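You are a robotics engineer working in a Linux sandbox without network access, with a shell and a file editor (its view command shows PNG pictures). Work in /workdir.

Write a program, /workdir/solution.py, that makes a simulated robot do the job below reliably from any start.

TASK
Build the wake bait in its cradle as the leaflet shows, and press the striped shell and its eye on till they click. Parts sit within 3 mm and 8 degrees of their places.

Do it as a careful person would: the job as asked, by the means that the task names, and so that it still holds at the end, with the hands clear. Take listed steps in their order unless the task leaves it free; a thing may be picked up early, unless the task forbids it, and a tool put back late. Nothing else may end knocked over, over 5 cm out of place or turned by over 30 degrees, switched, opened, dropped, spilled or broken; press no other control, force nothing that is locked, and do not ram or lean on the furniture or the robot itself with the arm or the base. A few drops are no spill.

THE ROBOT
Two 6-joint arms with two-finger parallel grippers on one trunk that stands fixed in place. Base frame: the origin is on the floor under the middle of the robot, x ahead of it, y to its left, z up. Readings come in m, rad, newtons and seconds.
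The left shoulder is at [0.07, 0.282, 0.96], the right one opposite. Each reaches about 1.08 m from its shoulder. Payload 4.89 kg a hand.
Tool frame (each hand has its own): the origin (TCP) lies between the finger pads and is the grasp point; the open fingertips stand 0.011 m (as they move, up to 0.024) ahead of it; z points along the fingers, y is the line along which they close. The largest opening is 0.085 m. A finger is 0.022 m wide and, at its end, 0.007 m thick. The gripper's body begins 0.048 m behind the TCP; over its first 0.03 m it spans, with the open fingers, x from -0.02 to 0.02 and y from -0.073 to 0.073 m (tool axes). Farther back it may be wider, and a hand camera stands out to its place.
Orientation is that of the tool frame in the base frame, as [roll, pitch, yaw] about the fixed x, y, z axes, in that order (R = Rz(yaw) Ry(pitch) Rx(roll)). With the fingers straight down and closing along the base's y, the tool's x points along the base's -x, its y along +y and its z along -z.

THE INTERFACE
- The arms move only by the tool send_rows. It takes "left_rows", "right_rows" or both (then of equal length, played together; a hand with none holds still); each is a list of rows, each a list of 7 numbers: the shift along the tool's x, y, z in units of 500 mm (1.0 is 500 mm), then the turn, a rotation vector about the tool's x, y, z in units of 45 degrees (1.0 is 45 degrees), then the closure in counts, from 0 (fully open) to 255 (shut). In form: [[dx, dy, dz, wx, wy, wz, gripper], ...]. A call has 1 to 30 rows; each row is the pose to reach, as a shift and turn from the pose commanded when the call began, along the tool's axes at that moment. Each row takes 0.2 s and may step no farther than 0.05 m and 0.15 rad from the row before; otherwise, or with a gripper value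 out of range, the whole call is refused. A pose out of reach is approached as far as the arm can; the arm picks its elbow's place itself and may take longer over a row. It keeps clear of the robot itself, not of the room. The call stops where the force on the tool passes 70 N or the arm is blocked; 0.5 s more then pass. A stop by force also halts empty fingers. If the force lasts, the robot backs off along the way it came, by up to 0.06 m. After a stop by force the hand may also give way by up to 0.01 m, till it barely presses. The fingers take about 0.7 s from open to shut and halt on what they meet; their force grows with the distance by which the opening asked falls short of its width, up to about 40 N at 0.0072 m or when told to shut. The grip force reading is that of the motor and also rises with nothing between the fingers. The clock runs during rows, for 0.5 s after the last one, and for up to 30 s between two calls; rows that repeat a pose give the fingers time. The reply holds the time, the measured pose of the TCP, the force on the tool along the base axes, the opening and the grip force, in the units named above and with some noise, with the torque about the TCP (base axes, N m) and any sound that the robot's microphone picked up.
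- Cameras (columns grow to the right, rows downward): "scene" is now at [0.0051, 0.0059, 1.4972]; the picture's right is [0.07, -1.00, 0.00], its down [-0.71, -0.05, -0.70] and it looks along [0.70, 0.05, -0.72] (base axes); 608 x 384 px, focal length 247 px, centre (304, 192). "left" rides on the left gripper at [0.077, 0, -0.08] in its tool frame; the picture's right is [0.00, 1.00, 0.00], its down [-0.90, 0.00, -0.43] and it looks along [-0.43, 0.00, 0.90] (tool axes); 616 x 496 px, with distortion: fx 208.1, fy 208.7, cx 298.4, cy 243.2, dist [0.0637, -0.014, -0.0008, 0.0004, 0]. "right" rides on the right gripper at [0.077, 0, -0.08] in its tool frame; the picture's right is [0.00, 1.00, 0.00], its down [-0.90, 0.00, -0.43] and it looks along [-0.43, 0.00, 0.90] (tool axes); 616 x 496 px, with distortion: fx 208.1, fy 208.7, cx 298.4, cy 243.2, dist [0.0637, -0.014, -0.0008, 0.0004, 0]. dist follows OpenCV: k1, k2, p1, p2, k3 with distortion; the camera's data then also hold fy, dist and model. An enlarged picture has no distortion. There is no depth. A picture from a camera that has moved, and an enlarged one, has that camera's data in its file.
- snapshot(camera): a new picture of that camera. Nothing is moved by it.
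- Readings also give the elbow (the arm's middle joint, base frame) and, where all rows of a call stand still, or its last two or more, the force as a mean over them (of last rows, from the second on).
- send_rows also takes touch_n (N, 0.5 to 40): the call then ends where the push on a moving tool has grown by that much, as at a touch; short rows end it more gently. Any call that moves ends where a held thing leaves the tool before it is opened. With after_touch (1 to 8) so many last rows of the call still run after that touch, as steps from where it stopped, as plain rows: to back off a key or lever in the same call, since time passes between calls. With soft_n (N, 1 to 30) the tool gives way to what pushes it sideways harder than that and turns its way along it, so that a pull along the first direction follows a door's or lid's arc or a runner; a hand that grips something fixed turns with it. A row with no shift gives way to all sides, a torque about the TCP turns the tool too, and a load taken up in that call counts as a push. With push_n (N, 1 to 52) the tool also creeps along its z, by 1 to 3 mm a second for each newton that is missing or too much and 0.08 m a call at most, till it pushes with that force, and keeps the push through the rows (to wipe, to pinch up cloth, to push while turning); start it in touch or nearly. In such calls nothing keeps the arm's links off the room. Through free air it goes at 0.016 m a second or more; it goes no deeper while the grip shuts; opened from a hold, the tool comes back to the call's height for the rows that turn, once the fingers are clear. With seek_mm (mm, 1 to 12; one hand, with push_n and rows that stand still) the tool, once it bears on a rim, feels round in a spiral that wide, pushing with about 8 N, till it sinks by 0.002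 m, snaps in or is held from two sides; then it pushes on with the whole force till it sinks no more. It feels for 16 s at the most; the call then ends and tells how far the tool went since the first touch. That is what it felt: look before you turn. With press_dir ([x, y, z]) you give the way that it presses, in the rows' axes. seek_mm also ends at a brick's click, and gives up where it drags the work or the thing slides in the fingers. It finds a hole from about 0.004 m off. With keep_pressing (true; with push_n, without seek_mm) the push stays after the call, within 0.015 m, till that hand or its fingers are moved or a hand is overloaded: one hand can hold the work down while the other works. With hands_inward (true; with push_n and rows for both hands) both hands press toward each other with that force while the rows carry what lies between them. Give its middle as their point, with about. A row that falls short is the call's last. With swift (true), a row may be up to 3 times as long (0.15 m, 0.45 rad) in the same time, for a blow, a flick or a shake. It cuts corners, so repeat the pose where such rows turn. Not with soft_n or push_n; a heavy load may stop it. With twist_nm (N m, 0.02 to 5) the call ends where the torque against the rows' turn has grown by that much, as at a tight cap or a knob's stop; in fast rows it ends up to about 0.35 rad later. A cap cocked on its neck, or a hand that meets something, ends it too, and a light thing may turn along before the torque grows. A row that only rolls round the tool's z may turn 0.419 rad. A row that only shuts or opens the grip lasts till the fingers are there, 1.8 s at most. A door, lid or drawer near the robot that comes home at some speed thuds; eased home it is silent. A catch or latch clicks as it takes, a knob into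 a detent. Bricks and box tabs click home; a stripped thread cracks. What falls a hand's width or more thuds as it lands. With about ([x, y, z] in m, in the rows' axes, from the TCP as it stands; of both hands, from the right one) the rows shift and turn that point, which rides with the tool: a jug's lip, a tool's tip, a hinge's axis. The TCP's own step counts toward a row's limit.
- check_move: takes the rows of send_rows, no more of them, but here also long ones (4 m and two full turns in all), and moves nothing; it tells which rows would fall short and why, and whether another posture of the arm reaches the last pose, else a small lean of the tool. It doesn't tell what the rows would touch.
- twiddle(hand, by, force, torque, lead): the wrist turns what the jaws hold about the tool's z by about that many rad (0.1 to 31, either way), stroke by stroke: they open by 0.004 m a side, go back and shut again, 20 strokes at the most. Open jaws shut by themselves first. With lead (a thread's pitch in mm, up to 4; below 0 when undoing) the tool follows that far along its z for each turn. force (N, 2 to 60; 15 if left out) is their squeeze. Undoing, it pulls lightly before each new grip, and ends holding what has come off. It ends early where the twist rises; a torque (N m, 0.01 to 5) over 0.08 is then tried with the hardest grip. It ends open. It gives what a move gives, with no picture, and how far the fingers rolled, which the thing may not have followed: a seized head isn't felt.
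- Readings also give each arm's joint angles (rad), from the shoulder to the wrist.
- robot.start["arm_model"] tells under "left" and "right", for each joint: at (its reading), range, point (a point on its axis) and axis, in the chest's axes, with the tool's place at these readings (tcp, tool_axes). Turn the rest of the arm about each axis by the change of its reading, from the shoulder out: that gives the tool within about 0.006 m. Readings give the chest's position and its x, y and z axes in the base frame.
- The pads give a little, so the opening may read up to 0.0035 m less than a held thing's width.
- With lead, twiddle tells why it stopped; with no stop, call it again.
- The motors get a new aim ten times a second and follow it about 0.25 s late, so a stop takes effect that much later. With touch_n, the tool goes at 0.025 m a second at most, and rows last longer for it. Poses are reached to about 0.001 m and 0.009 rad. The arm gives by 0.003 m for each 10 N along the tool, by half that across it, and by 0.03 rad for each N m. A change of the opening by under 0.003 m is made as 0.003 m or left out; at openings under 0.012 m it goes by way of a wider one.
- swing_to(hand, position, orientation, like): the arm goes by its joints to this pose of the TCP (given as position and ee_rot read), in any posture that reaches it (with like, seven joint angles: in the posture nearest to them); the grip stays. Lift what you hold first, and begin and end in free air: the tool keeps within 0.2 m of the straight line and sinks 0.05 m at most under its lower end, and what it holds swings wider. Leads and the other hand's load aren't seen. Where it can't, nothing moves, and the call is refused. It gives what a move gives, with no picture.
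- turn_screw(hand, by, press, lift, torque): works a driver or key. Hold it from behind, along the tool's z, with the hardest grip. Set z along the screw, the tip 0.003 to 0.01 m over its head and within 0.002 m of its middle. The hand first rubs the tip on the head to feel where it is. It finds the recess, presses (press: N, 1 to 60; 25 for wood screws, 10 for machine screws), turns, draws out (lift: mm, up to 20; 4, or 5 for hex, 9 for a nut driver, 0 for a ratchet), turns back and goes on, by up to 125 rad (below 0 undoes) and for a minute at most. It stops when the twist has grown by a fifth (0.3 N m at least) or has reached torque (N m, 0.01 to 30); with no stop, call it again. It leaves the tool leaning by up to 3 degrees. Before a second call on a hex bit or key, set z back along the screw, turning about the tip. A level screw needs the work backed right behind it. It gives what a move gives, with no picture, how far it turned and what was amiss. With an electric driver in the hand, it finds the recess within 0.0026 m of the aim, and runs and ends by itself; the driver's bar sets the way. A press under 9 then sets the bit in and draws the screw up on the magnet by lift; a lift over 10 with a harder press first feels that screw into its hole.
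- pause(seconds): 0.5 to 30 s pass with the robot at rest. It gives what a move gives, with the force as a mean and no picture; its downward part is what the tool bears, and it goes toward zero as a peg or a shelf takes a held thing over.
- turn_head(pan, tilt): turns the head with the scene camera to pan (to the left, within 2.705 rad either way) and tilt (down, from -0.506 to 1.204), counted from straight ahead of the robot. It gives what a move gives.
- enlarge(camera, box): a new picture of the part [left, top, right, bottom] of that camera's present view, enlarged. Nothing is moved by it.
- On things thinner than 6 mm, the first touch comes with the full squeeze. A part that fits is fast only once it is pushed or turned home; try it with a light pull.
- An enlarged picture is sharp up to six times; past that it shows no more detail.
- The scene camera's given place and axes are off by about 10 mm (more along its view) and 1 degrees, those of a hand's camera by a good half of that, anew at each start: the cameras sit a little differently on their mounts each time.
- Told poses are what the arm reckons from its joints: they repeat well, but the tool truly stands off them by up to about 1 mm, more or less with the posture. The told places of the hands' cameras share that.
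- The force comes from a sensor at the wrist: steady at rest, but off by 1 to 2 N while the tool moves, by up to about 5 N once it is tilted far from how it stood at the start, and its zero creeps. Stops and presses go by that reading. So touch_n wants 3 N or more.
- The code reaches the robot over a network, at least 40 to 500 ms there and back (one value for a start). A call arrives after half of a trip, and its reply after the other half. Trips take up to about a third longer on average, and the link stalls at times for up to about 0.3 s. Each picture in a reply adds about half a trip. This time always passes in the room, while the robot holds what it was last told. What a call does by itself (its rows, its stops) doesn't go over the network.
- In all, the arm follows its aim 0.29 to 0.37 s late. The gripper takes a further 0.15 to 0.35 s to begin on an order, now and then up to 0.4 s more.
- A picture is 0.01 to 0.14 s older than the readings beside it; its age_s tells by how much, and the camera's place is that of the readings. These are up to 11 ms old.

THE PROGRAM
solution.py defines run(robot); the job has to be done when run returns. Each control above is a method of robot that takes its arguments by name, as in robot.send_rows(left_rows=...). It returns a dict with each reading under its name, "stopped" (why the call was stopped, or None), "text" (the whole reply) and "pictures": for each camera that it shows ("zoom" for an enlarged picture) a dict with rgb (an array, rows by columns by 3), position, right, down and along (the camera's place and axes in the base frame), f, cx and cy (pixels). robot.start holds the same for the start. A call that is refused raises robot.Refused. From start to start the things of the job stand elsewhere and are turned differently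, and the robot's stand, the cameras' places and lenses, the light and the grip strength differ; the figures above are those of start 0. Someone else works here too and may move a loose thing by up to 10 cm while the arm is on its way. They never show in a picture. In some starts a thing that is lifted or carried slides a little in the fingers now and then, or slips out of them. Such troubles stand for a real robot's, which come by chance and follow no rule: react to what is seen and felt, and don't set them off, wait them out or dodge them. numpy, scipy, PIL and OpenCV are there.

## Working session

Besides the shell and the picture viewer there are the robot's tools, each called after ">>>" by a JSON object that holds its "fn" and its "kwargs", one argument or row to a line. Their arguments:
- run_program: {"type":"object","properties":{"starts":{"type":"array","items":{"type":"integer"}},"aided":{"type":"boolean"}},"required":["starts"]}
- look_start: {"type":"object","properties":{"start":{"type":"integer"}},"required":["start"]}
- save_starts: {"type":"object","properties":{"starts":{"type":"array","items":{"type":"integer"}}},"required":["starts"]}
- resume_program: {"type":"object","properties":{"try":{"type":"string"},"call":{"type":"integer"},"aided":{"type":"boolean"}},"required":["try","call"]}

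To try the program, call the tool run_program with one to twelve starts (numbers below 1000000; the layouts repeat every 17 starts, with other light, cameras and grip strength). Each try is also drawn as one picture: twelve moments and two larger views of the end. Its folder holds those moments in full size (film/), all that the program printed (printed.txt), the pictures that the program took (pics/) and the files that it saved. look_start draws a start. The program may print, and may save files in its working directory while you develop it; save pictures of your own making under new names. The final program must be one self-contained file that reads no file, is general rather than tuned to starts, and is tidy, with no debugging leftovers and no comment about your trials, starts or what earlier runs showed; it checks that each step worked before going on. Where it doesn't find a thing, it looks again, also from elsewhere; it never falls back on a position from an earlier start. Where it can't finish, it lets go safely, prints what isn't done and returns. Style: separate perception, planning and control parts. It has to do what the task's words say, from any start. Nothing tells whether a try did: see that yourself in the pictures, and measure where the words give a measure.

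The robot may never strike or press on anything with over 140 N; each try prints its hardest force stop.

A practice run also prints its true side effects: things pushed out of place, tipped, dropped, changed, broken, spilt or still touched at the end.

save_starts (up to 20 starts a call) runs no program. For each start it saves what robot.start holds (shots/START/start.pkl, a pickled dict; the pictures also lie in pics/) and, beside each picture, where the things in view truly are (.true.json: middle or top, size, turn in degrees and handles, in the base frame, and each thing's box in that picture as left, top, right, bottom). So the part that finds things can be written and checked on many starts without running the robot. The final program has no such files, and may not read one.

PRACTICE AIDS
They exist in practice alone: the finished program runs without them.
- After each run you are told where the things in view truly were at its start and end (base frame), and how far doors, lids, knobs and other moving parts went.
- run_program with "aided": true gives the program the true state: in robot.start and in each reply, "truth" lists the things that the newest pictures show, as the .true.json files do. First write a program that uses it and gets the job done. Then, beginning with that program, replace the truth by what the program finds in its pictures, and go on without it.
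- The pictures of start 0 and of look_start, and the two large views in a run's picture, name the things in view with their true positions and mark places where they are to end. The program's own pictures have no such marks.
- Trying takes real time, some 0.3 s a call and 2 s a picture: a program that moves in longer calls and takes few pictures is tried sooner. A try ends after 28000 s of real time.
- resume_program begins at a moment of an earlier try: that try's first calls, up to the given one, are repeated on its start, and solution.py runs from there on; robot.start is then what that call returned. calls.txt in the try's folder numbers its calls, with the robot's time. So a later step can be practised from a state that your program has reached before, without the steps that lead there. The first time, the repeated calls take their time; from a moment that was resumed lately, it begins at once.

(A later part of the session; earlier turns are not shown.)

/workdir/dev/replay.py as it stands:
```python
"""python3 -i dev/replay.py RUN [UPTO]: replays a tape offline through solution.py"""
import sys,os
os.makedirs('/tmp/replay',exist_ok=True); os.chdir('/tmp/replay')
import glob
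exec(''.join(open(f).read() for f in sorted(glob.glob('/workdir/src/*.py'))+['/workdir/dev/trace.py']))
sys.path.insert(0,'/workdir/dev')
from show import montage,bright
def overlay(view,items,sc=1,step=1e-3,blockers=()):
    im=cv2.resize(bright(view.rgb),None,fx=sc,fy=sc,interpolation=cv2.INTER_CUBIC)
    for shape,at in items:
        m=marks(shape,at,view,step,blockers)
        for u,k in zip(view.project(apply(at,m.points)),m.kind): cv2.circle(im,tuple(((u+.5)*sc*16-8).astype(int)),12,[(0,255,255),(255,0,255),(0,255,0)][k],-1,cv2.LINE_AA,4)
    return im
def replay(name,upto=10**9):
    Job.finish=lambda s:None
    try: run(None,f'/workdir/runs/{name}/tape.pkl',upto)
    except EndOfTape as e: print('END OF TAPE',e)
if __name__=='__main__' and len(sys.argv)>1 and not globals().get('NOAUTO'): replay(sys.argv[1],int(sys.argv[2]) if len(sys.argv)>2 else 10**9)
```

>>> {"fn": "run_program", "kwargs": {
  "starts": [0,3,4,5,7,8],
  "aided": true
}}

```text
start 0: the program ran to its end; ended at 1244 s after 637 calls; force stops 0; side effects: none; picture: runs/028_start0/film.png
truly, at the start (base frame, m): lure cradle middle [0.71, -0.05, 0.764], turned 1.0 degrees; pocketed lure shell middle [0.891, 0.155, 0.758], turned -88.0 degrees; ballast slug middle [0.742, 0.315, 0.749], turned 104.0 degrees; rattle ball middle [0.671, 0.205, 0.767], turned -90.0 degrees; ballast slug middle [0.693, 0.328, 0.745], turned 179.0 degrees; rattle ball middle [0.721, 0.205, 0.767], turned -90.0 degrees; ballast slug middle [0.749, 0.242, 0.758], turned -22.0 degrees; rattle ball middle [0.771, 0.205, 0.767], turned -90.0 degrees; hook hanger middle [0.906, -0.192, 0.758], turned -56.0 degrees; hook hanger middle [0.887, -0.049, 0.758], turned -87.0 degrees; hook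 hanger middle [0.97, 0.09, 0.75], turned -122.0 degrees; hook hanger middle [0.654, -0.17, 0.758], turned -47.0 degrees; diving lip middle [0.73, -0.22, 0.768], turned -90.0 degrees; striped lure shell middle [0.726, 0.094, 0.758], turned -17.0 degrees; lure eye middle [0.86, -0.222, 0.756], turned -131.0 degrees; teal t-shirt middle [0.776, 0.464, 0.779], its own corners (two of the hem, then the upper outer ends) [[0.771, 0.383, 0.746], [0.753, 0.459, 0.745], [0.874, 0.48, 0.745], [0.703, 0.403, 0.747]], the middle of its top edge [0.829, 0.555, 0.746], 17% lying open
truly, at the end (base frame, m): lure cradle middle [0.71, -0.05, 0.764], turned 1.0 degrees; pocketed lure shell middle [0.711, -0.051, 0.774], turned 2.0 degrees; ballast slug middle [0.713, -0.06, 0.782], turned -101.0 degrees; rattle ball middle [0.725, -0.041, 0.783], turned 168.0 degrees; ballast slug middle [0.738, -0.059, 0.782], turned 164.0 degrees; rattle ball middle [0.677, -0.043, 0.783], turned 49.0 degrees; ballast slug middle [0.69, -0.061, 0.782], turned 12.0 degrees; rattle ball middle [0.701, -0.042, 0.783], turned -175.0 degrees; hook hanger middle [0.764, -0.065, 0.782], turned -89.0 degrees; hook hanger middle [0.666, -0.073, 0.782], turned -88.0 degrees; hook hanger middle [0.801, -0.049, 0.782], turned 1.0 degrees; hook hanger middle [0.621, -0.054, 0.782], turned -177.0 degrees; diving lip middle [0.648, -0.084, 0.782], turned 1.0 degrees; striped lure shell middle [0.711, -0.051, 0.791], turned 2.0 degrees; lure eye middle [0.647, -0.047, 0.801], turned 161.0 degrees
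Setback: no hand gets at the slug.
Setback: no hand gets at the slug.
Setback: the slug is not where it was.
The wake bait is built; the striped shell and the eye have clicked.
calls 637 cpu 178 clock 1243.5 rss 684

start 3: the program ran to its end; ended at 6545 s after 2745 calls; force stops 0; side effects: none; picture: runs/028_start3/film.png
truly, at the start (base frame, m): lure cradle middle [0.717, 0.052, 0.764], turned 90.0 degrees; pocketed lure shell middle [0.885, 0.127, 0.758], turned 94.0 degrees; ballast slug middle [0.775, 0.314, 0.749], turned 60.0 degrees; rattle ball middle [0.671, 0.205, 0.767], turned -90.0 degrees; ballast slug middle [0.612, 0.227, 0.746], turned -93.0 degrees; rattle ball middle [0.721, 0.205, 0.767], turned -90.0 degrees; ballast slug middle [0.631, 0.272, 0.758], turned -75.0 degrees; rattle ball middle [0.771, 0.205, 0.767], turned -90.0 degrees; hook hanger middle [0.597, 0.049, 0.745], turned 148.0 degrees; hook hanger middle [0.948, 0.021, 0.758], turned 106.0 degrees; hook hanger middle [0.801, -0.125, 0.754], turned 90.0 degrees; hook hanger middle [0.836, -0.266, 0.745], turned 14.0 degrees; diving lip middle [0.73, -0.22, 0.768], turned -90.0 degrees; striped lure shell middle [0.867, -0.122, 0.758], turned -94.0 degrees; lure eye middle [0.727, -0.247, 0.756], turned 22.0 degrees; teal t-shirt middle [0.776, 0.464, 0.779], its own corners (two of the hem, then the upper outer ends) [[0.771, 0.383, 0.746], [0.753, 0.459, 0.745], [0.874, 0.48, 0.745], [0.703, 0.403, 0.747]], the middle of its top edge [0.829, 0.555, 0.746], 17% lying open
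truly, at the end (base frame, m): lure cradle middle [0.717, 0.052, 0.764], turned 90.0 degrees; pocketed lure shell middle [0.717, 0.052, 0.774], turned 91.0 degrees; ballast slug middle [0.775, 0.314, 0.749], turned 60.0 degrees; rattle ball middle [0.671, 0.205, 0.767], turned -90.0 degrees; ballast slug middle [0.612, 0.227, 0.746], turned -93.0 degrees; rattle ball middle [0.721, 0.205, 0.767], turned -90.0 degrees; ballast slug middle [0.631, 0.272, 0.758], turned -75.0 degrees; rattle ball middle [0.771, 0.205, 0.767], turned -90.0 degrees; hook hanger middle [0.731, 0.1, 0.784], turned -20.0 degrees; hook hanger middle [0.72, -0.037, 0.782], turned -88.0 degrees; hook hanger middle [0.739, 0.007, 0.782], turned 3.0 degrees; hook hanger middle [0.836, -0.266, 0.745], turned 14.0 degrees; striped lure shell middle [0.867, -0.122, 0.758], turned -94.0 degrees
Setback: the hanger is not to be seen in the left hand.
Setback: the hanger is not to be seen in the left hand.
Setback: the hanger is not to be seen in the left hand.
Setback: the hanger is not to be seen in the left hand.
Setback: the hanger is not to be seen in the left hand.
Setback: the hanger is not to be seen in the left hand.
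Setback: the hanger is not to be seen in the left hand.
Setback: a part slipped out of the left hand.
Setback: the hanger is not to be seen in the left hand.
Setback: the hanger is not to be seen in the left hand.
Setback: a part slipped out of the left hand.
Setback: no hand gets at the hanger.
Setback: no hand gets at the hanger.
Setback: no hand gets at the hanger.
Setback: no hand gets at the hanger.
Setback: no hand gets at the hanger.
Setback: no hand gets at the hanger.
Setback: no hand gets at the hanger.
Setback: no hand gets at the hanger.
Setback: no hand gets at the hanger.
Setback: no hand gets at the hanger.
Setback: no hand gets at the hanger.
Setback: no hand gets at the hanger.
Setback: no hand gets at the hanger.
Setback: no hand gets at the hanger.
Setback: no hand gets at the hanger.
Setback: no hand gets at the hanger.
Setback: no hand gets at the hanger.
Setback: no hand gets at the hanger.
Setback: no hand gets at the hanger.
Setback: no hand gets at the hanger.
Stopped: the tail hanger failed too often.
Not done: tail hanger, front slug, middle slug, rear slug, middle ball, front ball, rear ball, diving lip, striped shell, eye.
calls 2745 cpu 2309 clock 6544.8 rss 743

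start 4: the program ran to its end; ended at 1584 s after 698 calls; force stops 0; side effects: none; picture: runs/028_start4/film.png
truly, at the start (base frame, m): lure cradle middle [0.786, 0.075, 0.764], turned -90.0 degrees; pocketed lure shell middle [0.941, 0.205, 0.758], turned -88.0 degrees; ballast slug middle [0.755, 0.347, 0.758], turned -132.0 degrees; rattle ball middle [0.721, 0.255, 0.767], turned -90.0 degrees; ballast slug middle [0.692, 0.095, 0.758], turned 157.0 degrees; rattle ball middle [0.771, 0.255, 0.767], turned -90.0 degrees; ballast slug middle [0.692, 0.295, 0.758], turned -14.0 degrees; rattle ball middle [0.821, 0.255, 0.767], turned -90.0 degrees; hook hanger middle [0.726, -0.129, 0.758], turned 2.0 degrees; hook hanger middle [0.83, -0.079, 0.762], turned -49.0 degrees; hook hanger middle [0.874, 0.068, 0.758], turned 104.0 degrees; hook hanger middle [0.715, -0.17, 0.761], turned 138.0 degrees; diving lip middle [0.78, -0.17, 0.768], turned -90.0 degrees; striped lure shell middle [0.958, -0.095, 0.758], turned 106.0 degrees; lure eye middle [0.873, -0.139, 0.756], turned -104.0 degrees; folded teal t-shirt middle [0.832, -0.352, 0.792], turned -90.0 degrees
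truly, at the end (base frame, m): lure cradle middle [0.786, 0.075, 0.764], turned -90.0 degrees; pocketed lure shell middle [0.786, 0.075, 0.774], turned -89.0 degrees; ballast slug middle [0.777, 0.073, 0.782], turned -122.0 degrees; rattle ball middle [0.795, 0.11, 0.783], turned 92.0 degrees; ballast slug middle [0.778, 0.049, 0.782], turned 173.0 degrees; rattle ball middle [0.796, 0.062, 0.783], turned 39.0 degrees; ballast slug middle [0.777, 0.097, 0.782], turned -161.0 degrees; rattle ball middle [0.796, 0.086, 0.783], turned -119.0 degrees; hook hanger middle [0.765, 0.121, 0.782], turned -178.0 degrees; hook hanger middle [0.788, -0.014, 0.782], turned -89.0 degrees; hook hanger middle [0.784, 0.165, 0.782], turned 91.0 degrees; hook hanger middle [0.771, 0.023, 0.782], turned -178.0 degrees; diving lip middle [0.753, 0.138, 0.782], turned -89.0 degrees; striped lure shell middle [0.786, 0.075, 0.791], turned -89.0 degrees; lure eye middle [0.792, 0.14, 0.801], turned 138.0 degrees
Setback: a part slipped out of the left hand.
The wake bait is built; the striped shell and the eye have clicked.
calls 698 cpu 211 clock 1583.3 rss 609

start 5: the program ran to its end; ended at 1875 s after 921 calls; force stops 0; side effects: none; picture: runs/028_start5/film.png
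truly, at the start (base frame, m): lure cradle middle [0.786, 0.075, 0.764], turned -90.0 degrees; pocketed lure shell middle [0.922, 0.238, 0.758], turned -101.0 degrees; ballast slug middle [0.833, 0.287, 0.758], turned -16.0 degrees; rattle ball middle [0.721, 0.255, 0.767], turned -90.0 degrees; ballast slug middle [0.703, 0.15, 0.758], turned -176.0 degrees; rattle ball middle [0.771, 0.255, 0.767], turned -90.0 degrees; ballast slug middle [0.684, 0.216, 0.758], turned -171.0 degrees; rattle ball middle [0.821, 0.255, 0.767], turned -90.0 degrees; hook hanger middle [0.761, -0.196, 0.758], turned 157.0 degrees; hook hanger middle [0.858, -0.087, 0.758], turned -25.0 degrees; hook hanger middle [0.821, -0.102, 0.766], turned -90.0 degrees; hook hanger middle [0.684, -0.178, 0.758], turned -166.0 degrees; diving lip middle [0.78, -0.17, 0.768], turned -90.0 degrees; striped lure shell middle [0.941, -0.035, 0.758], turned -92.0 degrees; lure eye middle [0.726, -0.128, 0.756], turned 3.0 degrees; teal t-shirt middle [0.826, 0.514, 0.779], its own corners (two of the hem, then the upper outer ends) [[0.821, 0.433, 0.746], [0.803, 0.509, 0.745], [0.924, 0.53, 0.745], [0.753, 0.453, 0.747]], the middle of its top edge [0.879, 0.605, 0.746], 17% lying open
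truly, at the end (base frame, m): lure cradle middle [0.786, 0.075, 0.764], turned -90.0 degrees; pocketed lure shell middle [0.785, 0.076, 0.774], turned -90.0 degrees; ballast slug middle [0.777, 0.074, 0.782], turned 151.0 degrees; rattle ball middle [0.795, 0.062, 0.783], turned -127.0 degrees; ballast slug middle [0.776, 0.05, 0.782], turned 80.0 degrees; rattle ball middle [0.795, 0.085, 0.783], turned 171.0 degrees; ballast slug middle [0.777, 0.098, 0.782], turned 91.0 degrees; rattle ball middle [0.795, 0.109, 0.783], turned 118.0 degrees; hook hanger middle [0.785, -0.015, 0.782], turned -89.0 degrees; hook hanger middle [0.785, 0.165, 0.782], turned 90.0 degrees; hook hanger middle [0.769, 0.023, 0.782], turned -179.0 degrees; hook hanger middle [0.765, 0.122, 0.782], turned -179.0 degrees; diving lip middle [0.859, -0.144, 0.75], turned -3.0 degrees; striped lure shell middle [0.941, -0.035, 0.758], turned -92.0 degrees; lure eye middle [0.726, -0.128, 0.756], turned 3.0 degrees
Setback: a part slipped out of the left hand.
Setback: a part slipped out of the right hand.
Setback: the lip is not where it was.
Setback: the lip is not where it was.
Setback: the lip is not where it was.
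Setback: the lip is not where it was.
Setback: the lip is not where it was.
Setback: the lip is not where it was.
Setback: the lip is not where it was.
Setback: the lip is not where it was.
Stopped: the diving lip failed too often.
Not done: diving lip, striped shell, eye.
calls 921 cpu 295 clock 1875.3 rss 648

start 7: the program ran to its end; ended at 1039 s after 510 calls; force stops 0; side effects: none; picture: runs/028_start7/film.png
truly, at the start (base frame, m): lure cradle middle [0.736, 0.025, 0.764], turned -90.0 degrees; pocketed lure shell middle [0.898, 0.13, 0.758], turned 82.0 degrees; ballast slug middle [0.603, 0.297, 0.745], turned -90.0 degrees; rattle ball middle [0.671, 0.205, 0.767], turned -90.0 degrees; ballast slug middle [0.635, 0.122, 0.758], turned -96.0 degrees; rattle ball middle [0.721, 0.205, 0.767], turned -90.0 degrees; ballast slug middle [0.847, 0.311, 0.749], turned -93.0 degrees; rattle ball middle [0.771, 0.205, 0.767], turned -90.0 degrees; hook hanger middle [0.606, -0.038, 0.745], turned -75.0 degrees; hook hanger middle [0.824, -0.056, 0.758], turned -117.0 degrees; hook hanger middle [0.961, -0.149, 0.758], turned 3.0 degrees; hook hanger middle [0.843, -0.203, 0.758], turned -166.0 degrees; diving lip middle [0.73, -0.22, 0.768], turned -90.0 degrees; striped lure shell middle [0.891, -0.085, 0.758], turned -92.0 degrees; lure eye middle [0.753, -0.174, 0.756], turned -171.0 degrees; teal t-shirt middle [0.776, 0.464, 0.779], its own corners (two of the hem, then the upper outer ends) [[0.771, 0.384, 0.746], [0.753, 0.459, 0.745], [0.874, 0.481, 0.745], [0.703, 0.404, 0.747]], the middle of its top edge [0.829, 0.556, 0.746], 17% lying open
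truly, at the end (base frame, m): lure cradle middle [0.736, 0.025, 0.764], turned -90.0 degrees; pocketed lure shell middle [0.737, 0.025, 0.774], turned -89.0 degrees; ballast slug middle [0.728, -0.001, 0.782], turned 43.0 degrees; rattle ball middle [0.746, 0.012, 0.783], turned -161.0 degrees; ballast slug middle [0.727, 0.047, 0.782], turned -34.0 degrees; rattle ball middle [0.746, 0.06, 0.783], turned 125.0 degrees; ballast slug middle [0.728, 0.023, 0.782], turned -144.0 degrees; rattle ball middle [0.746, 0.036, 0.783], turned -58.0 degrees; hook hanger middle [0.737, -0.065, 0.782], turned -88.0 degrees; hook hanger middle [0.715, 0.071, 0.782], turned -179.0 degrees; hook hanger middle [0.721, -0.027, 0.782], turned 180.0 degrees; hook hanger middle [0.734, 0.115, 0.782], turned 92.0 degrees; diving lip middle [0.705, 0.088, 0.782], turned -90.0 degrees; striped lure shell middle [0.736, 0.025, 0.791], turned -89.0 degrees; lure eye middle [0.742, 0.089, 0.801], turned 21.0 degrees
The wake bait is built; the striped shell and the eye have clicked.
calls 510 cpu 117 clock 1039.3 rss 672

start 8: the program ran to its end; ended at 1503 s after 659 calls; force stops 0; side effects: none; picture: runs/028_start8/film.png
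truly, at the start (base frame, m): lure cradle middle [0.786, 0.125, 0.764], turned -90.0 degrees; pocketed lure shell middle [0.941, 0.255, 0.758], turned -88.0 degrees; ballast slug middle [0.8, 0.422, 0.745], turned -178.0 degrees; rattle ball middle [0.721, 0.305, 0.767], turned -90.0 degrees; ballast slug middle [1.012, 0.324, 0.758], turned 45.0 degrees; rattle ball middle [0.771, 0.305, 0.767], turned -90.0 degrees; ballast slug middle [0.838, 0.425, 0.745], turned 176.0 degrees; rattle ball middle [0.821, 0.305, 0.767], turned -90.0 degrees; hook hanger middle [0.909, -0.141, 0.758], turned -22.0 degrees; hook hanger middle [0.789, -0.034, 0.761], turned 155.0 degrees; hook hanger middle [0.994, -0.026, 0.758], turned 100.0 degrees; hook hanger middle [0.684, -0.068, 0.758], turned 47.0 degrees; diving lip middle [0.78, -0.12, 0.768], turned -90.0 degrees; striped lure shell middle [0.941, 0.015, 0.758], turned -92.0 degrees; lure eye middle [0.785, -0.094, 0.756], turned -143.0 degrees; teal t-shirt middle [0.826, 0.564, 0.779], its own corners (two of the hem, then the upper outer ends) [[0.821, 0.483, 0.746], [0.803, 0.559, 0.745], [0.924, 0.58, 0.745], [0.753, 0.503, 0.747]], the middle of its top edge [0.879, 0.655, 0.746], 17% lying open
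truly, at the end (base frame, m): lure cradle middle [0.786, 0.125, 0.764], turned -90.0 degrees; pocketed lure shell middle [0.787, 0.125, 0.774], turned -90.0 degrees; ballast slug middle [0.778, 0.123, 0.782], turned -153.0 degrees; rattle ball middle [0.796, 0.16, 0.783], turned 125.0 degrees; ballast slug middle [0.777, 0.147, 0.782], turned 161.0 degrees; rattle ball middle [0.796, 0.135, 0.783], turned 119.0 degrees; ballast slug middle [0.778, 0.099, 0.782], turned 179.0 degrees; rattle ball middle [0.796, 0.111, 0.783], turned -145.0 degrees; hook hanger middle [0.766, 0.171, 0.782], turned 180.0 degrees; hook hanger middle [0.771, 0.073, 0.782], turned 179.0 degrees; hook hanger middle [0.785, 0.215, 0.782], turned 90.0 degrees; diving lip middle [0.756, 0.187, 0.782], turned -90.0 degrees; striped lure shell middle [0.786, 0.125, 0.791], turned -90.0 degrees; lure eye middle [0.792, 0.189, 0.801], turned 62.0 degrees
Setback: a part slipped out of the left hand.
Setback: there is no free way for the hand.
Setback: the slug is not where it was.
The wake bait is built; the striped shell and the eye have clicked.
calls 659 cpu 162 clock 1502.8 rss 673
```

```bash
cd /workdir; grep -v "jaws" runs/028_start3/trace.txt | cut -c1-190 | sed -n 18,175p
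```

```text
[  35     6] find_board
[  37     7]    large board 0.99 [796.3  23.9 747.6] rpy [   0.     0.1 -179.9]
[  37     7] take_stock
[  69     9]    large cradle 0.79 [714.1  52.5 762.7] rpy [-0.4 -0.  90.6]
[  69    10]    large pocketed shell 0.97 [883.  127.4 767.6] rpy [-0.9 -0.3 94. ]
[  69    11]    large striped shell 0.80 [ 866.  -121.6  747.9] rpy [ -0.3  -0.2 -93.5]
[  69    32]    hints h0.49 e0.41 h0.41 h0.37 b0.36 l0.34 b0.33 s0.33 h0.32 s0.27 b0.24 s0.24 s0.22 s0.21 s0.20 s0.20 s0.15 b0.11 s0.08 l0.07 s0.07 s0.07 l0.06 s0.06 h0.06 s0.06 s0.05 b0.04
[  75    34]    close [949.   9. 759.] hanger 0.55/0.93=0.511 [951.2   8.  758.3] rpy [ -0.1   0.  105.9] TRUE e1.5 t0
[  81    36]    close [ 727. -248.  755.] eye 0.58/0.98=0.572 [ 727.  -248.   755.9] rpy [-0.2 -0.3  4.8] TRUE e1.0 t0
[  87    38]    close [ 800. -137.  752.] hanger 0.50/0.95=0.473 [ 800.5 -137.8  754.2] rpy [89.7 -1.6 89.4] TRUE e1.0 t90
[  93    40]    close [605.  43. 745.] hanger 0.50/0.88=0.442 [607.2  41.9 744.7] rpy [ 89.8  -2.9 148.8] TRUE e1.0 t90
[  99    41]    close [719. 205. 768.] ball 0.56/0.79=0.443 [721.2 204.1 766.1] rpy [-0.3  0.6  2.2] TRUE e1.3 t0
[ 105    44]    close [ 730. -221.  769.] lip 0.41/0.73=0.296 [ 730.  -221.   767.9] rpy [ -0.   -0.4 -89.8] TRUE e1.0 t0
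[ 111    46]    close [770. 205. 766.] ball 0.57/0.88=0.502 [771.3 204.2 766.3] rpy [-0.1  2.5 -0.2] TRUE e1.1 t0
[ 117    47]    close [629. 272. 757.] slug 0.40/0.77=0.305 [631.1 271.4 757.9] rpy [0.1 0.5 2.6] TRUE e0.7 t0
[ 124    49]    close [ 825. -270.  743.] hanger 0.52/0.93=0.487 [ 824.5 -269.9  744.9] rpy [89.9  1.6 14. ] TRUE e1.2 t90
[ 131    50]    close [774. 314. 749.] slug 0.39/0.83=0.324 [774.1 313.6 749.3] rpy [ 0.2 -0.1 -2.9] TRUE e1.0 t0
[ 137    52]    close [670. 206. 768.] ball 0.56/0.85=0.475 [670.  204.5 767.1] rpy [-0.5  0.6 -3.4] TRUE e1.1 t0
[ 143    53]    close [638.  23. 754.] slug nothing
[ 149    55]    close [638.  10. 755.] slug 0.30/0.50=0.147 [636.2  19.1 755.4] rpy [92.   1.2  0.5] false
[ 149    81]    hints s0.32 s0.21 s0.20 s0.20 s0.19 s0.18 s0.18 s0.17 b0.17 s0.16 s0.16 s0.24 s0.14 s0.14 s0.22 s0.13 s0.11 s0.09 s0.09 s0.09 s0.08 s0.08 s0.08 s0.08 s0.08 s0.07 s0.07 s0.07 
[ 155    82]    close [611. 227. 745.] slug 0.45/0.86=0.385 [611.1 227.1 745.7] rpy [104.3  89.5 102.1] TRUE e0.9 t90
[ 155    82]    missing [] rss 402
[ 155    83]    plan from_bench pocketed shell@[883. 127. 768.] (0.16 route[L pick(lean 0/0 yaw -86 w53 o64) put(lean 0/0 yaw -89 w53 o57)])
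[ 155    83] pick left pocketed shell@[883. 127. 768.] (lean 0/0 yaw -86 w53 o64)
[ 158    83]    fit approach pocketed shell 0.98 moved [ 0.63 -0.87 -0.63] 
[ 163    84]    in hand pocketed shell 0.99 [ 8.1  0.2 11.4] rpy [179.9  -0.1   0.1] change [0.04 0.22 0.41] [-0.1 -0.1  0.1] TRUE e9.5 t2
[ 163    84]    plan from_hand 0 route[L put(lean 0/0 yaw -89 w53 o57)]
[ 163    84] insert left <pocketed shell> (lean 0/0 yaw -89 w53 o57)
[ 165    84]    in hand pocketed shell 0.97 [ 8.   0.2 11.6] rpy [179.8  -0.1   0.1] change [-0.12  0.02  0.15] [-0.1  0.   0. ] TRUE e9.3 t0
[ 166    84]    fit refit_base cradle 1.00 moved [-0.5 -1.5  0.1] rpy [-0.1  0.   0.1] 
[ 171    84]    lower touch True F [0.3, -0.4, 0.4] part-seat [0.12 0.25 0.46]
[ 174    85]    fit sits pocketed shell 0.98 moved [0.3 0.  1.1] rpy [ 1.2 -0.2 -0.2] 
[ 174    85] BUILT pocketed shell
[ 174    85]    plan from_bench hanger@[951.   8. 758.] (1.63 route[L pick(lean 20/0 yaw 120 w10 o21) put(lean 20/-1 yaw -74 w10 o14)])
[ 174    86]    plan from_bench hanger@[ 801. -138.  754.] (4.09 route[L pick(lean 8/0 yaw 89 w2 o13) HANDOVER])
[ 174    87]    plan from_bench hanger@[607.  42. 745.] (3.96 route[L pick(lean 2/0 yaw -31 w2 o13) HANDOVER])
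[ 174    87]    plan from_bench hanger@[ 825. -270.  745.] (inf None)
[ 174    87] pick left hanger@[951.   8. 758.] (lean 20/0 yaw 120 w10 o21)
[ 178    87]    fit approach hanger 0.97 moved [-1.75  0.74 -0.06] TRUE e2.0 t0
[ 183    87]    in hand hanger 0.96 [-6.4  0.2 26.5] rpy [-175.3   19.6 -164.3] change [0.04 0.15 0.25] [ 0.7 -0.1  0. ] TRUE e2.0 t0
[ 183    87]    plan from_hand 0 route[L put(lean 20/0 yaw -74 w10 o14)]
[ 183    87] insert left <nose hanger> (lean 20/0 yaw -74 w10 o14)
[ 186    88]    in hand hanger 0.97 [-6.4  0.1 26.5] rpy [-174.7   19.5 -164.5] change [-0.03 -0.01  0.02] [-0.6 -0.1 -0.5] TRUE e0.8 t0
[ 187    88]    fit refit_base pocketed shell 0.97 moved [-0.1  0.1  0.5] rpy [ 0.5  0.1 -0.1] 
[ 190    88]    lower touch False F [0.1, 0.9, -0.4] part-seat [-0.14  0.1   1.77]
[ 193    88]    fit sits hanger 0.88 moved [ 0.1  0.3 -0.2] rpy [-1.2  0.2  0.6] TRUE e1.7 t2
[ 193    88] BUILT nose hanger
[ 193    89]    plan from_bench hanger@[ 801. -138.  754.] (3.98 route[L pick(lean 8/0 yaw 89 w2 o13) HANDOVER])
[ 193    90]    plan from_bench hanger@[607.  42. 745.] (3.84 route[L pick(lean 2/0 yaw -31 w2 o13) HANDOVER])
[ 193    90]    plan from_bench hanger@[ 825. -270.  745.] (inf None)
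[ 193    90] pick left hanger@[607.  42. 745.] (lean 2/0 yaw -31 w2 o13)
[ 196    90]    fit approach hanger 0.93 moved [-1.01  0.36  0.07] TRUE e1.2 t90
[ 201    90]    in hand hanger 0.00 [-24.7   0.   20.8] rpy [-90.   0.   0.] change [0. 0. 0.] [-0. -0. -0.] TRUE e1.0 t90
[ 201    90] !! pick Surprise the hanger is not to be seen in the left hand
[ 201    90] set_down left
[ 203    91]    lower touch True F [-0.2, -0.3, 1.0] part-seat [  10.39 -104.12  -27.41]
[ 205    91] take_stock
[ 238    94]    large cradle 0.78 [714.7  51.5 763.6] rpy [ 0.3 -0.3 90.8]
[ 238    95]    large striped shell 0.80 [ 865.7 -122.1  748.2] rpy [ -0.3  -0.1 -93.4]
[ 238   112]    hints h0.38 e0.38 b0.33 b0.31 s0.25 s0.24 s0.24 s0.24 s0.23 h0.20 s0.20 s0.20 l0.20 s0.26 s0.22 h0.11 s0.10 s0.09 s0.08 l0.07 l0.07 s0.06 s0.06 h0.06 h0.06 l0.03
[ 244   114]    close [828.  18. 754.] hanger 0.55/0.93=0.514 [829.8  17.4 754.1] rpy [90.  -2.3 58.2] TRUE e0.7 t90
[ 250   115]    close [718. 205. 769.] ball 0.56/0.79=0.442 [721.2 204.2 765.9] rpy [6.3 5.3 4.4] TRUE e1.4 t0
[ 256   116]    close [637.  35. 753.] slug 0.31/0.56=0.176 [637.6  33.  754.8] rpy [ 89.8 -38.    0.2] false
[ 262   118]    close [638.  66. 753.] slug 0.32/0.53=0.169 [637.9  61.9 754. ] rpy [ 91.4 -12.5   0.2] false
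[ 262   190]    hints s0.33 s0.24 s0.23 s0.22 s0.20 s0.20 l0.20 b0.17 s0.16 s0.16 s0.26 b0.15 s0.15 s0.24 s0.24 s0.22 s0.12 s0.12 s0.12 s0.11 h0.11 s0.10 s0.09 s0.09 s0.09 h0.08 s0.08 s0.08 
[ 268   192]    close [669. 205. 760.] ball 0.54/0.85=0.463 [671.3 204.4 766.2] rpy [ 3.2 -6.2 -5.1] TRUE e1.0 t0
[ 274   194]    close [ 729. -219.  773.] lip 0.40/0.74=0.297 [ 730.2 -221.4  767.8] rpy [  1.   -1.5 -89.5] TRUE e1.4 t0
[ 280   197]    close [729. -15. 785.] hanger 0.36/0.75=0.270 [718.  -26.4 782.4] rpy [ -0.6   0.  -89.1] TRUE e1.4 t2
[ 286   199]    close [ 823. -262.  758.] hanger 0.53/0.93=0.488 [ 824.6 -270.   744.8] rpy [89.6 -0.4 14. ] TRUE e1.1 t90
[ 292   199]    fit confirm hanger 0.20 moved [ 0.5  0.2 -1.3] rpy [0.  0.2 0. ] false
[ 298   200]    fit confirm hanger 0.16 moved [-0.2 -0.1  0.4] rpy [ 0.  -0.6 -1.4] false
[ 304   200]    fit confirm hanger 0.17 moved [-0.5 -0.8 -2.1] rpy [-0.1  1.3 -0.9] false
[ 363   207]    large cradle 0.81 [714.4  51.7 763.9] rpy [-0.  -0.3 90.7]
[ 363   207]    large striped shell 0.81 [ 865.8 -122.3  748.4] rpy [ -0.3  -0.  -93.4]
[ 363   230]    hints h0.43 e0.33 b0.32 h0.32 b0.31 h0.29 b0.26 l0.20 s0.18 s0.16 h0.14 s0.23 s0.23 s0.13 s0.20 l0.08 l0.06 s0.06 s0.05 s0.05 s0.05 s0.04 s0.04 s0.04 s0.04 s0.03 s0.03 l0.03
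[ 369   231]    close [ 799. -137.  752.] hanger 0.51/0.96=0.488 [ 800.9 -137.8  754.2] rpy [89.6 -1.6 89.4] TRUE e1.0 t90
[ 375   233]    close [638. -15. 754.] slug 0.33/0.48=0.160 [638.3 -15.2 752.9] rpy [85.1  3.9 -1.9] false
[ 381   234]    close [638.  34. 755.] slug 0.29/0.58=0.171 [637.5  32.8 754.4] rpy [89.3 10.6 -0. ] false
[ 381   258]    hints s0.35 b0.23 s0.20 b0.15 s0.14 s0.23 s0.20 s0.18 s0.11 s0.10 s0.09 s0.09 s0.09 s0.09 s0.23 s0.08 s0.08 s0.08 s0.08 s0.08 s0.07 s0.07 b0.07 s0.06 s0.06 s0.06 s0.06 s0.06 
[ 381   258]    missing [] rss 741
[ 381   259]    plan from_bench hanger@[830.  17. 754.] (3.83 route[L pick(lean 2/0 yaw -121 w2 o13) HANDOVER])
[ 381   260]    plan from_bench hanger@[ 801. -138.  754.] (3.98 route[L pick(lean 8/0 yaw 89 w2 o13) HANDOVER])
[ 381   260]    plan from_bench hanger@[ 825. -270.  745.] (inf None)
[ 381   260] pick left hanger@[830.  17. 754.] (lean 2/0 yaw -121 w2 o13)
[ 385   260]    fit approach hanger 0.95 moved [-0.96  0.03  0.29] TRUE e1.2 t90
[ 390   260]    in hand hanger 0.00 [-24.7   0.   21. ] rpy [-90.  -0.   0.] change [0. 0. 0.] [ 0. -0. -0.] TRUE e1.8 t90
[ 390   260] !! pick Surprise the hanger is not to be seen in the left hand
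[ 390   260] set_down left
[ 392   261]    lower touch True F [0.3, -0.4, 1.1] part-seat [ 113.66 -100.23  -26.45]
[ 394   261] take_stock
[ 427   265]    large cradle 0.74 [714.7  51.7 763.8] rpy [ -0.3   0.2 -89.2]
[ 427   265]    large striped shell 0.81 [ 865.7 -122.1  748.3] rpy [ -0.3  -0.1 -93.4]
[ 427   287]    hints e0.45 h0.33 b0.33 l0.29 b0.28 s0.26 s0.24 h0.22 s0.21 s0.20 s0.25 s0.25 s0.22 s0.11 l0.10 h0.09 s0.24 s0.08 s0.08 s0.06 l0.06 h0.06 h0.07 s0.04 s0.03 s0.03
[ 433   289]    close [821. 121. 754.] hanger 0.52/0.93=0.483 [823.6 120.2 754.1] rpy [89.7 -2.4 81.4] TRUE e1.2 t90
[ 439   291]    close [669. 205. 758.] ball 0.56/0.79=0.443 [671.2 204.2 766. ] rpy [-23.   20.2  -1.2] TRUE e1.3 t0
[ 445   293]    close [638.  53. 754.] slug 0.32/0.52=0.168 [637.3  60.3 755. ] rpy [88.2 10.4 -0.5] false
[ 451   296]    close [637.  22. 753.] slug 0.34/0.51=0.173 [637.7  19.7 754. ] rpy [89.5 14.   0. ] false
[ 451   326]    hints s0.31 b0.30 s0.23 s0.22 b0.22 s0.19 s0.17 s0.17 s0.25 s0.14 s0.14 s0.13 s0.22 s0.13 s0.20 s0.11 s0.11 s0.11 s0.10 h0.09 s0.25 s0.24 s0.08 s0.08 s0.08 s0.08 s0.08 h0.07 
[ 457   330]    close [730. -14. 786.] hanger 0.35/0.76=0.267 [718.  -26.2 782.3] rpy [  0.2  -0.2 -89.4] TRUE e1.3 t2
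[ 463   332]    close [ 821. -260.  767.] hanger 0.53/0.93=0.490 [ 824.6 -269.9  745. ] rpy [89.9  1.2 14.3] TRUE e1.0 t90
[ 469   333]    fit confirm hanger 0.18 moved [-0.3  0.  -1.1] rpy [-0.2 -0.2 -0.2] false
[ 475   334]    fit confirm hanger 0.15 moved [-0.1  0.1  0.1] rpy [-0.2 -1.2 -2.4] false
[ 481   335]    fit confirm hanger 0.17 moved [-0.4  0.2 -0.8] rpy [ 0.9  2.2 -0.6] false
[ 540   343]    large cradle 0.81 [714.4  51.7 763.9] rpy [-0.  -0.2 90.7]
[ 540   344]    large striped shell 0.82 [ 865.8 -122.4  748.2] rpy [ -0.3  -0.1 -93.4]
[ 540   374]    hints e0.43 h0.38 h0.35 h0.31 b0.30 b0.29 s0.27 b0.26 s0.22 l0.21 h0.15 s0.20 s0.19 s0.16 s0.24 s0.22 l0.06 s0.06 l0.06 s0.06 e0.05 s0.04 s0.04 s0.04 s0.04 s0.04 s0.04 s0.04
[ 546   376]    close [ 799. -137.  753.] hanger 0.51/0.94=0.478 [ 800.8 -137.7  754.2] rpy [89.6 -1.6 89.4] TRUE e0.9 t90
[ 552   378]    close [638.  66. 754.] slug 0.32/0.55=0.174 [637.9  62.3 753.2] rpy [ 88.2 -13.6  -0. ] false
[ 558   380]    close [638. -15. 754.] slug nothing
[ 558   412]    hints s0.34 b0.25 b0.20 s0.15 s0.12 s0.12 s0.11 s0.10 s0.10 s0.10 s0.16 s0.09 s0.24 s0.09 s0.09 s0.08 s0.08 s0.22 s0.08 s0.08 s0.20 s0.07 s0.07 s0.19 s0.07 s0.07 b0.06 s0.06 
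[ 558   412]    missing [] rss 743
[ 558   413]    plan from_bench hanger@[824. 120. 754.] (3.84 route[L pick(lean 2/0 yaw -98 w2 o13) HANDOVER])
[ 558   413]    plan from_bench hanger@[ 825. -270.  745.] (inf None)
[ 558   414]    plan from_bench hanger@[ 801. -138.  754.] (3.99 route[L pick(lean 8/0 yaw 89 w2 o13) HANDOVER])
[ 558   414] pick left hanger@[824. 120. 754.] (lean 2/0 yaw -98 w2 o13)
[ 562   414]    fit approach hanger 0.95 moved [-1.41  0.03  0.24] TRUE e1.7 t90
[ 567   414]    in hand hanger 0.00 [-24.4   0.   20.7] rpy [-90.   0.   0.] change [-0.  0.  0.] [-0. -0. -0.] TRUE e2.2 t90
[ 567   414] !! pick Surprise the hanger is not to be seen in the left hand
[ 567   414] set_down left
[ 569   415]    lower touch True F [0.0, 0.4, 0.7] part-seat [ 161.83 -182.64  -25.53]
[ 571   415] take_stock
[ 604   419]    large cradle 0.79 [714.6  51.7 763.3] rpy [ 0.2 -0.3 90.8]
[ 604   419]    large striped shell 0.80 [ 865.6 -122.1  748.3] rpy [ -0.4  -0.2 -93.4]
[ 604   438]    hints e0.36 b0.30 h0.30 h0.29 s0.27 s0.25 s0.25 s0.23 l0.21 l0.12 s0.19 s0.19 s0.11 h0.10 s0.26 s0.25 s0.24 s0.22 s0.08 s0.08 l0.07 s0.05 s0.05 l0.04 s0.04 s0.03 h0.04
[ 611   440]    close [905. 169. 754.] hanger 0.53/0.93=0.494 [904.4 170.1 754.4] rpy [89.8 -1.7 59.3] TRUE e1.8 t90
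[ 617   441]    close [669. 205. 760.] ball 0.56/0.88=0.495 [669.5 205.1 767. ] rpy [-0.   1.4 -1.1] TRUE e1.5 t0
[ 623   442]    close [769. 206. 763.] ball 0.57/0.86=0.484 [769.8 204.9 766.8] rpy [8.7 4.5 7.3] TRUE e1.2 t0
[ 629   445]    close [ 729. -217.  768.] lip 0.43/0.70=0.299 [ 728.4 -219.6  767.8] rpy [ -0.4  -0.7 -89.4] TRUE e1.6 t0
[ 635   446]    close [637.  10. 755.] slug nothing
[ 641   447]    close [637.  53. 753.] slug nothing
[ 641   474]    hints s0.31 s0.23 b0.22 b0.19 s0.19 s0.18 s0.16 s0.16 s0.16 s0.16 s0.15 s0.15 s0.15 s0.12 s0.11 h0.10 s0.10 s0.10 s0.09 s0.26 s0.25 s0.24 s0.08 s0.22 s0.08 s0.08 s0.08 s0.07 
[ 647   476]    close [715.  -6. 800.] hanger nothing
[ 653   479]    close [729. -15. 785.] hanger 0.35/0.71=0.248 [716.7 -24.6 783.3] rpy [  3.    1.9 -90.1] TRUE e1.6 t2
[ 659   480]    fit confirm hanger 0.22 moved [ 0.4  0.7 -2.5] rpy [ 0.   1.4 -1.5] false
[ 665   480]    fit confirm hanger 0.19 moved [ 0.6  0.6 -1.3] rpy [-1.6  0.3 -2.6] false
[ 671   481]    fit confirm hanger 0.28 moved [ 0.  -0.1 -1.9] rpy [ 0.1 -2.1 -1.4] false
[ 728   490]    large cradle 0.84 [714.6  52.5 763.4] rpy [-0.1  0.1 90.7]
[ 728   491]    large striped shell 0.80 [ 865.9 -121.6  748. ] rpy [ -0.2   0.  -93.5]
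[ 728   521]    hints e0.47 b0.45 h0.41 b0.36 l0.30 h0.30 b0.30 s0.29 s0.26 h0.11 h0.08 l0.07 s0.20 s0.20 s0.06 s0.15 s0.05 l0.05 s0.05 s0.13 s0.04 s0.03
[ 734   523]    close [718. 205. 768.] ball 0.56/0.81=0.454 [721.1 204.3 766.3] rpy [-0.1 -1.   1.1] TRUE e1.0 t0
[ 740   525]    close [638.  22. 753.] slug 0.35/0.58=0.207 [639.8  18.9 748.2] rpy [ 91.2 -22.8   0. ] false
[ 746   528]    close [638.  67. 754.] slug 0.31/0.55=0.171 [637.6  61.7 754.4] rpy [ 91.4 -11.6   0.3] false
[ 746   564]    hints s0.29 b0.24 s0.17 s0.15 s0.15 b0.14 s0.12 s0.11 s0.11 h0.11 s0.10 s0.10 s0.09 s0.09 s0.09 s0.09 h0.08 s0.08 s0.08 s0.07 s0.06 b0.06 s0.06 s0.06 s0.06 s0.06 s0.06 s0.15 
[ 752   567]    close [709. -36. 786.] hanger 0.36/0.79=0.288 [717.8 -26.2 782.2] rpy [ -1.3   0.1 -88.7] TRUE e1.2 t2
[ 758   568]    fit confirm hanger 0.15 moved [ 0.2  0.3 -1.1] rpy [ 1.4 -1.7 -1. ] false
[ 764   569]    fit confirm hanger 0.12 moved [ 0.3 -0.5 -0.8] rpy [-0.7 -0.3  2.1] false
[ 770   569]    fit confirm hanger 0.17 moved [-0.8 -0.6 -0.8] rpy [0.1 1.1 0.1] false
[ 770   569]    missing [('hanger', 1)] rss 743
[ 770   571]    plan from_bench hanger@[904. 170. 754.] (3.83 route[L pick(lean 1/0 yaw -120 w2 o13) HANDOVER])
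[ 770   571]    plan from_bench hanger@[ 825. -270.  745.] (inf None)
[ 770   571] pick left hanger@[904. 170. 754.] (lean 1/0 yaw -120 w2 o13)
[ 774   571]    fit approach hanger 0.91 moved [ 0.56 -0.82  0.16] TRUE e1.4 t90
[ 779   571]    in hand hanger 0.00 [-24.2   0.   21.2] rpy [-90.   0.   0.] change [-0. -0.  0.] [ 0. -0.  0.] TRUE e0.9 t90
[ 779   571] !! pick Surprise the hanger is not to be seen in the left hand
[ 779   571] set_down left
[ 781   571]    lower touch True F [0.2, -0.1, 0.4] part-seat [ 218.27 -110.26  -25.42]
[ 783   571] take_stock
```

```bash
cd /workdir; grep -v "jaws\|hints\|close \[\|large\|fit confirm" runs/028_start3/trace.txt | cut -c1-170 | awk -F'[][]' '$2+0>800 && $2+0<2000' | grep -v "plan from_bench" | head -120; cat dev/v.py
```

```text
[ 847   627]    missing [] rss 743
[ 847   629] pick left hanger@[832. 226. 754.] (lean 1/0 yaw -75 w2 o13)
[ 850   629]    fit approach hanger 0.96 moved [-0.2  -0.12  0.19] TRUE e2.0 t90
[ 855   629]    in hand hanger 0.00 [-23.5  -0.   20.8] rpy [-90.   0.   0.] change [ 0. -0.  0.] [-0. -0. -0.] TRUE e1.2 t90
[ 855   629] !! pick Surprise the hanger is not to be seen in the left hand
[ 855   629] set_down left
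[ 858   629]    lower touch True F [0.9, -1.0, 0.3] part-seat [-35.03 -91.51 -26.43]
[ 860   629] take_stock
[1024   781]    missing [] rss 743
[1024   783] pick left hanger@[815. -28. 754.] (lean 1/0 yaw 83 w2 o13)
[1027   783]    fit approach hanger 0.98 moved [-1.79  0.9   0.16] TRUE e1.9 t90
[1032   784]    in hand hanger 0.00 [-24.2   0.   20.9] rpy [90.  0.  0.] change [0. 0. 0.] [ 0. -0.  0.] TRUE e1.6 t89
[1032   784] !! pick Surprise the hanger is not to be seen in the left hand
[1032   784] set_down left
[1034   784]    lower touch True F [0.2, -1.4, -0.1] part-seat [ 110.33 -179.93  -26.23]
[1036   784] take_stock
[1199   912]    missing [] rss 743
[1199   914] pick left hanger@[904. 117. 754.] (lean 1/0 yaw 128 w2 o13)
[1203   915]    fit approach hanger 0.98 moved [-1.77  0.11  0.08] TRUE e2.0 t90
[1208   915]    in hand hanger 0.00 [-24.    0.   20.8] rpy [90.  0.  0.] change [-0.  0. -0.] [ 0.  0. -0.] TRUE e1.7 t89
[1208   915] !! pick Surprise the hanger is not to be seen in the left hand
[1208   915] set_down left
[1210   915]    STOPPED stopped in row 11 (left hand): the held thing left the tool; the commanded pose is now the measured one
[1210   915] !! set_down Slip a part slipped out of the left hand
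[1210   915] write_off left
[1210   915] take_stock
[1282   968]    missing [] rss 743
[1282   971] pick left hanger@[933. 212. 754.] (lean 1/0 yaw -58 w2 o13)
[1286   971]    fit approach hanger 0.95 moved [0.02 0.01 0.19] TRUE e1.4 t90
[1291   971]    in hand hanger 0.00 [-23.8   0.   20.6] rpy [-90.   0.   0.] change [-0.  0.  0.] [-0.  0.  0.] TRUE e1.7 t89
[1291   971] !! pick Surprise the hanger is not to be seen in the left hand
[1291   971] set_down left
[1293   971]    lower touch True F [0.3, -1.8, 0.4] part-seat [-105.67   25.63  -27.22]
[1295   971] take_stock
[1358  1026]    missing [] rss 743
[1358  1028] pick left hanger@[ 699. -101.  754.] (lean 0/0 yaw -171 w2 o13)
[1363  1028]    fit approach hanger 0.86 moved [-1.77  0.16  0.26] TRUE e1.9 t90
[1368  1028]    in hand hanger 0.00 [-23.3  -0.   20.8] rpy [-90.   0.  -0.] change [0. 0. 0.] [ 0.  0. -0.] TRUE e1.4 t89
[1368  1028] !! pick Surprise the hanger is not to be seen in the left hand
[1368  1028] set_down left
[1369  1029]    STOPPED stopped in row 22 (left hand): the held thing left the tool; the commanded pose is now the measured one
[1369  1029] !! set_down Slip a part slipped out of the left hand
[1369  1029] write_off left
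[1369  1029] take_stock
[1426  1089]    missing [] rss 743
[1426  1091] pick left hanger@[ 801. -138.  754.] (lean 8/0 yaw 89 w2 o13)
[1430  1091]    fit approach hanger 0.99 moved [-1.83  0.81  0.1 ] TRUE e2.2 t90
[1435  1092]    in hand hanger 0.98 [23.5  0.1 25.3] rpy [-89.7  11.7 179.9] change [0.04 0.09 0.22] [-0.3 -1.7 -0.1] TRUE e1.7 t91
[1435  1092]    plan from_hand 0 route[L HANDOVER]
[1435  1092] hand_over left route[L HANDOVER]
[1437  1093]    in hand hanger 0.97 [23.4  0.  25.6] rpy [ -90.1   12.  -180. ] change [-0.12 -0.06  0.24] [ 0.4 -0.2  0.2] TRUE e1.8 t132
[1442  1093]    fit hand_over hanger 0.95 moved [-1.4  0.7  0.3] rpy [ 0.7  0.  -0.1] TRUE e0.8 t132
[1451  1093]    in hand hanger 0.99 [-6.3  0.2 26.1] rpy [  0.2   0.5 149.9] change [-0.34  0.19 -0.15] [-0.5 -0.3 -0.1] TRUE e1.4 t132
[1451  1093]    plan from_hand 1 route[R put(lean 0/0 yaw -29 w10 o14)]
[1451  1093] insert right <front belly hanger> (lean 0/0 yaw -29 w10 o14)
[1456  1094]    in hand hanger 1.00 [-6.3  0.2 26.1] rpy [  0.3   0.4 149.8] change [ 0.03  0.02 -0.03] [ 0.   0.1 -0.1] TRUE e1.2 t179
[1457  1094]    fit refit_base pocketed shell 1.00 moved [ 0.3 -2.3  0.3] rpy [ 1.3  0.  -0.1] 
[1461  1094]    lower touch False F [1.0, -0.8, -0.5] part-seat [0.13 0.05 0.16]
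[1464  1094]    fit sits hanger 0.94 moved [ 0.2 -0.3 -0. ] rpy [ 0.1 -0.2  0.2] TRUE e0.4 t178
[1464  1094] BUILT front belly hanger
[1464  1095] pick left hanger@[ 705. -178.  754.] (lean -1/0 yaw -39 w2 o13)
[1468  1095]    fit approach hanger 0.94 moved [-1.21  0.57  0.13] TRUE e1.1 t90
[1473  1095]    in hand hanger 0.73 [-18.5  -0.1  23.7] rpy [-90.6  12.3  -0.3] change [ 2.4  -0.07  2.23] [-0.5 12.3 -0.2] TRUE e2.9 t90
[1473  1096]    plan from_hand 0 route[L HANDOVER]
[1473  1096] hand_over left route[L HANDOVER]
[1475  1097]    in hand hanger 0.94 [-21.6  -0.1  21.1] rpy [-90.4  13.5  -0.5] change [-3.15 -0.06 -2.62] [ 0.1  1.2 -0.3] TRUE e2.6 t49
[1475  1097]    plan from_hand 0 route[L HANDOVER]
[1475  1097] hand_over left route[L HANDOVER]
[1477  1098]    in hand hanger 1.00 [-19.4  -0.2  23.3] rpy [-90.2  26.2  -0.4] change [ 2.26 -0.06  2.18] [ 0.3 12.7  0. ] TRUE e3.0 t49
[1477  1098]    plan from_hand 0 route[L HANDOVER]
[1477  1098] hand_over left route[L HANDOVER]
[1479  1098]    in hand hanger 1.00 [-19.5  -0.2  23.2] rpy [-90.3  26.6  -0.3] change [-0.14 -0.04 -0.11] [-0.1  0.4  0.2] TRUE e3.7 t131
[1483  1098]    fit hand_over hanger 0.61 moved [0.2 0.8 0.5] rpy [-0.1  0.  -0. ] TRUE e4.5 t131
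[1489  1099]    in hand hanger 0.80 [-8.1  0.1 26.7] rpy [-179.9    0.2 -162.1] change [-0.1   0.12  0.36] [-0.  -0.2  2.9] TRUE e5.0 t131
[1489  1099]    plan from_hand 1 route[R put(lean 1/0 yaw 18 w10 o14)]
[1489  1099] insert right <rear belly hanger> (lean 1/0 yaw 18 w10 o14)
[1493  1099]    in hand hanger 0.69 [-8.   0.2 26.5] rpy [-179.7    0.2 -161.8] change [ 0.12  0.04 -0.13] [-0.2 -0.1  0.3] TRUE e3.8 t179
[1494  1099]    fit refit_base pocketed shell 0.97 moved [-0.3  0.1  0.2] rpy [ 1.3 -0.1  0.1] 
[1498  1099]    lower touch True F [1.0, -1.1, -0.7] part-seat [0.18 0.28 7.19]
[1502  1099]    lower touch False F [0.4, -0.3, 1.8] part-seat [0.15 0.37 0.09]
[1505  1099]    fit sits hanger 0.50 moved [-0.7  0.1 -0.7] rpy [-0.6 -0.9  0. ] TRUE e4.9 t175
[1505  1099] BUILT rear belly hanger
[1505  1100]    plan rake hanger@[ 825. -270.  745.] (inf None)
[1505  1100] !! no hand gets at the hanger
[1505  1100] take_stock
[1570  1149]    missing [] rss 743
[1570  1150]    plan rake hanger@[ 825. -270.  745.] (inf None)
[1570  1150] !! no hand gets at the hanger
[1570  1150] take_stock
[1639  1202]    missing [] rss 743
[1639  1202]    plan rake hanger@[ 825. -270.  745.] (inf None)
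[1639  1202] !! no hand gets at the hanger
[1639  1202] take_stock
[1697  1257]    missing [] rss 743
[1697  1257]    plan rake hanger@[ 825. -270.  745.] (inf None)
[1697  1257] !! no hand gets at the hanger
[1697  1257] take_stock
[1759  1314]    missing [] rss 743
[1759  1314]    plan rake hanger@[ 825. -270.  745.] (inf None)
[1759  1314] !! no hand gets at the hanger
[1759  1314] take_stock
[1822  1372]    missing [] rss 743
[1822  1373]    plan rake hanger@[ 825. -270.  745.] (inf None)
[1822  1373] !! no hand gets at the hanger
[1822  1373] take_stock
[1897  1435]    missing [] rss 743
[1897  1435]    plan rake hanger@[ 825. -270.  745.] (inf None)
[1897  1435] !! no hand gets at the hanger
[1897  1435] take_stock
[1960  1498]    missing [] rss 743
[1960  1498]    plan rake hanger@[ 825. -270.  745.] (inf None)
[1960  1498] !! no hand gets at the hanger
[1960  1498] take_stock
import sys
NOAUTO=1
exec(open('/workdir/dev/replay.py').read())
want=[int(x) for x in sys.argv[2:]]
ims=[]
for i,e in enumerate(read_tape(f'/workdir/runs/{sys.argv[1]}/tape.pkl')):
    if i in want and e[0]=='enlarge': ims.append(bright(_unpack(e[2])['pictures']['zoom']['rgb']))
    if i>max(want): break
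print(len(ims)); montage(ims,3,0.8)
```

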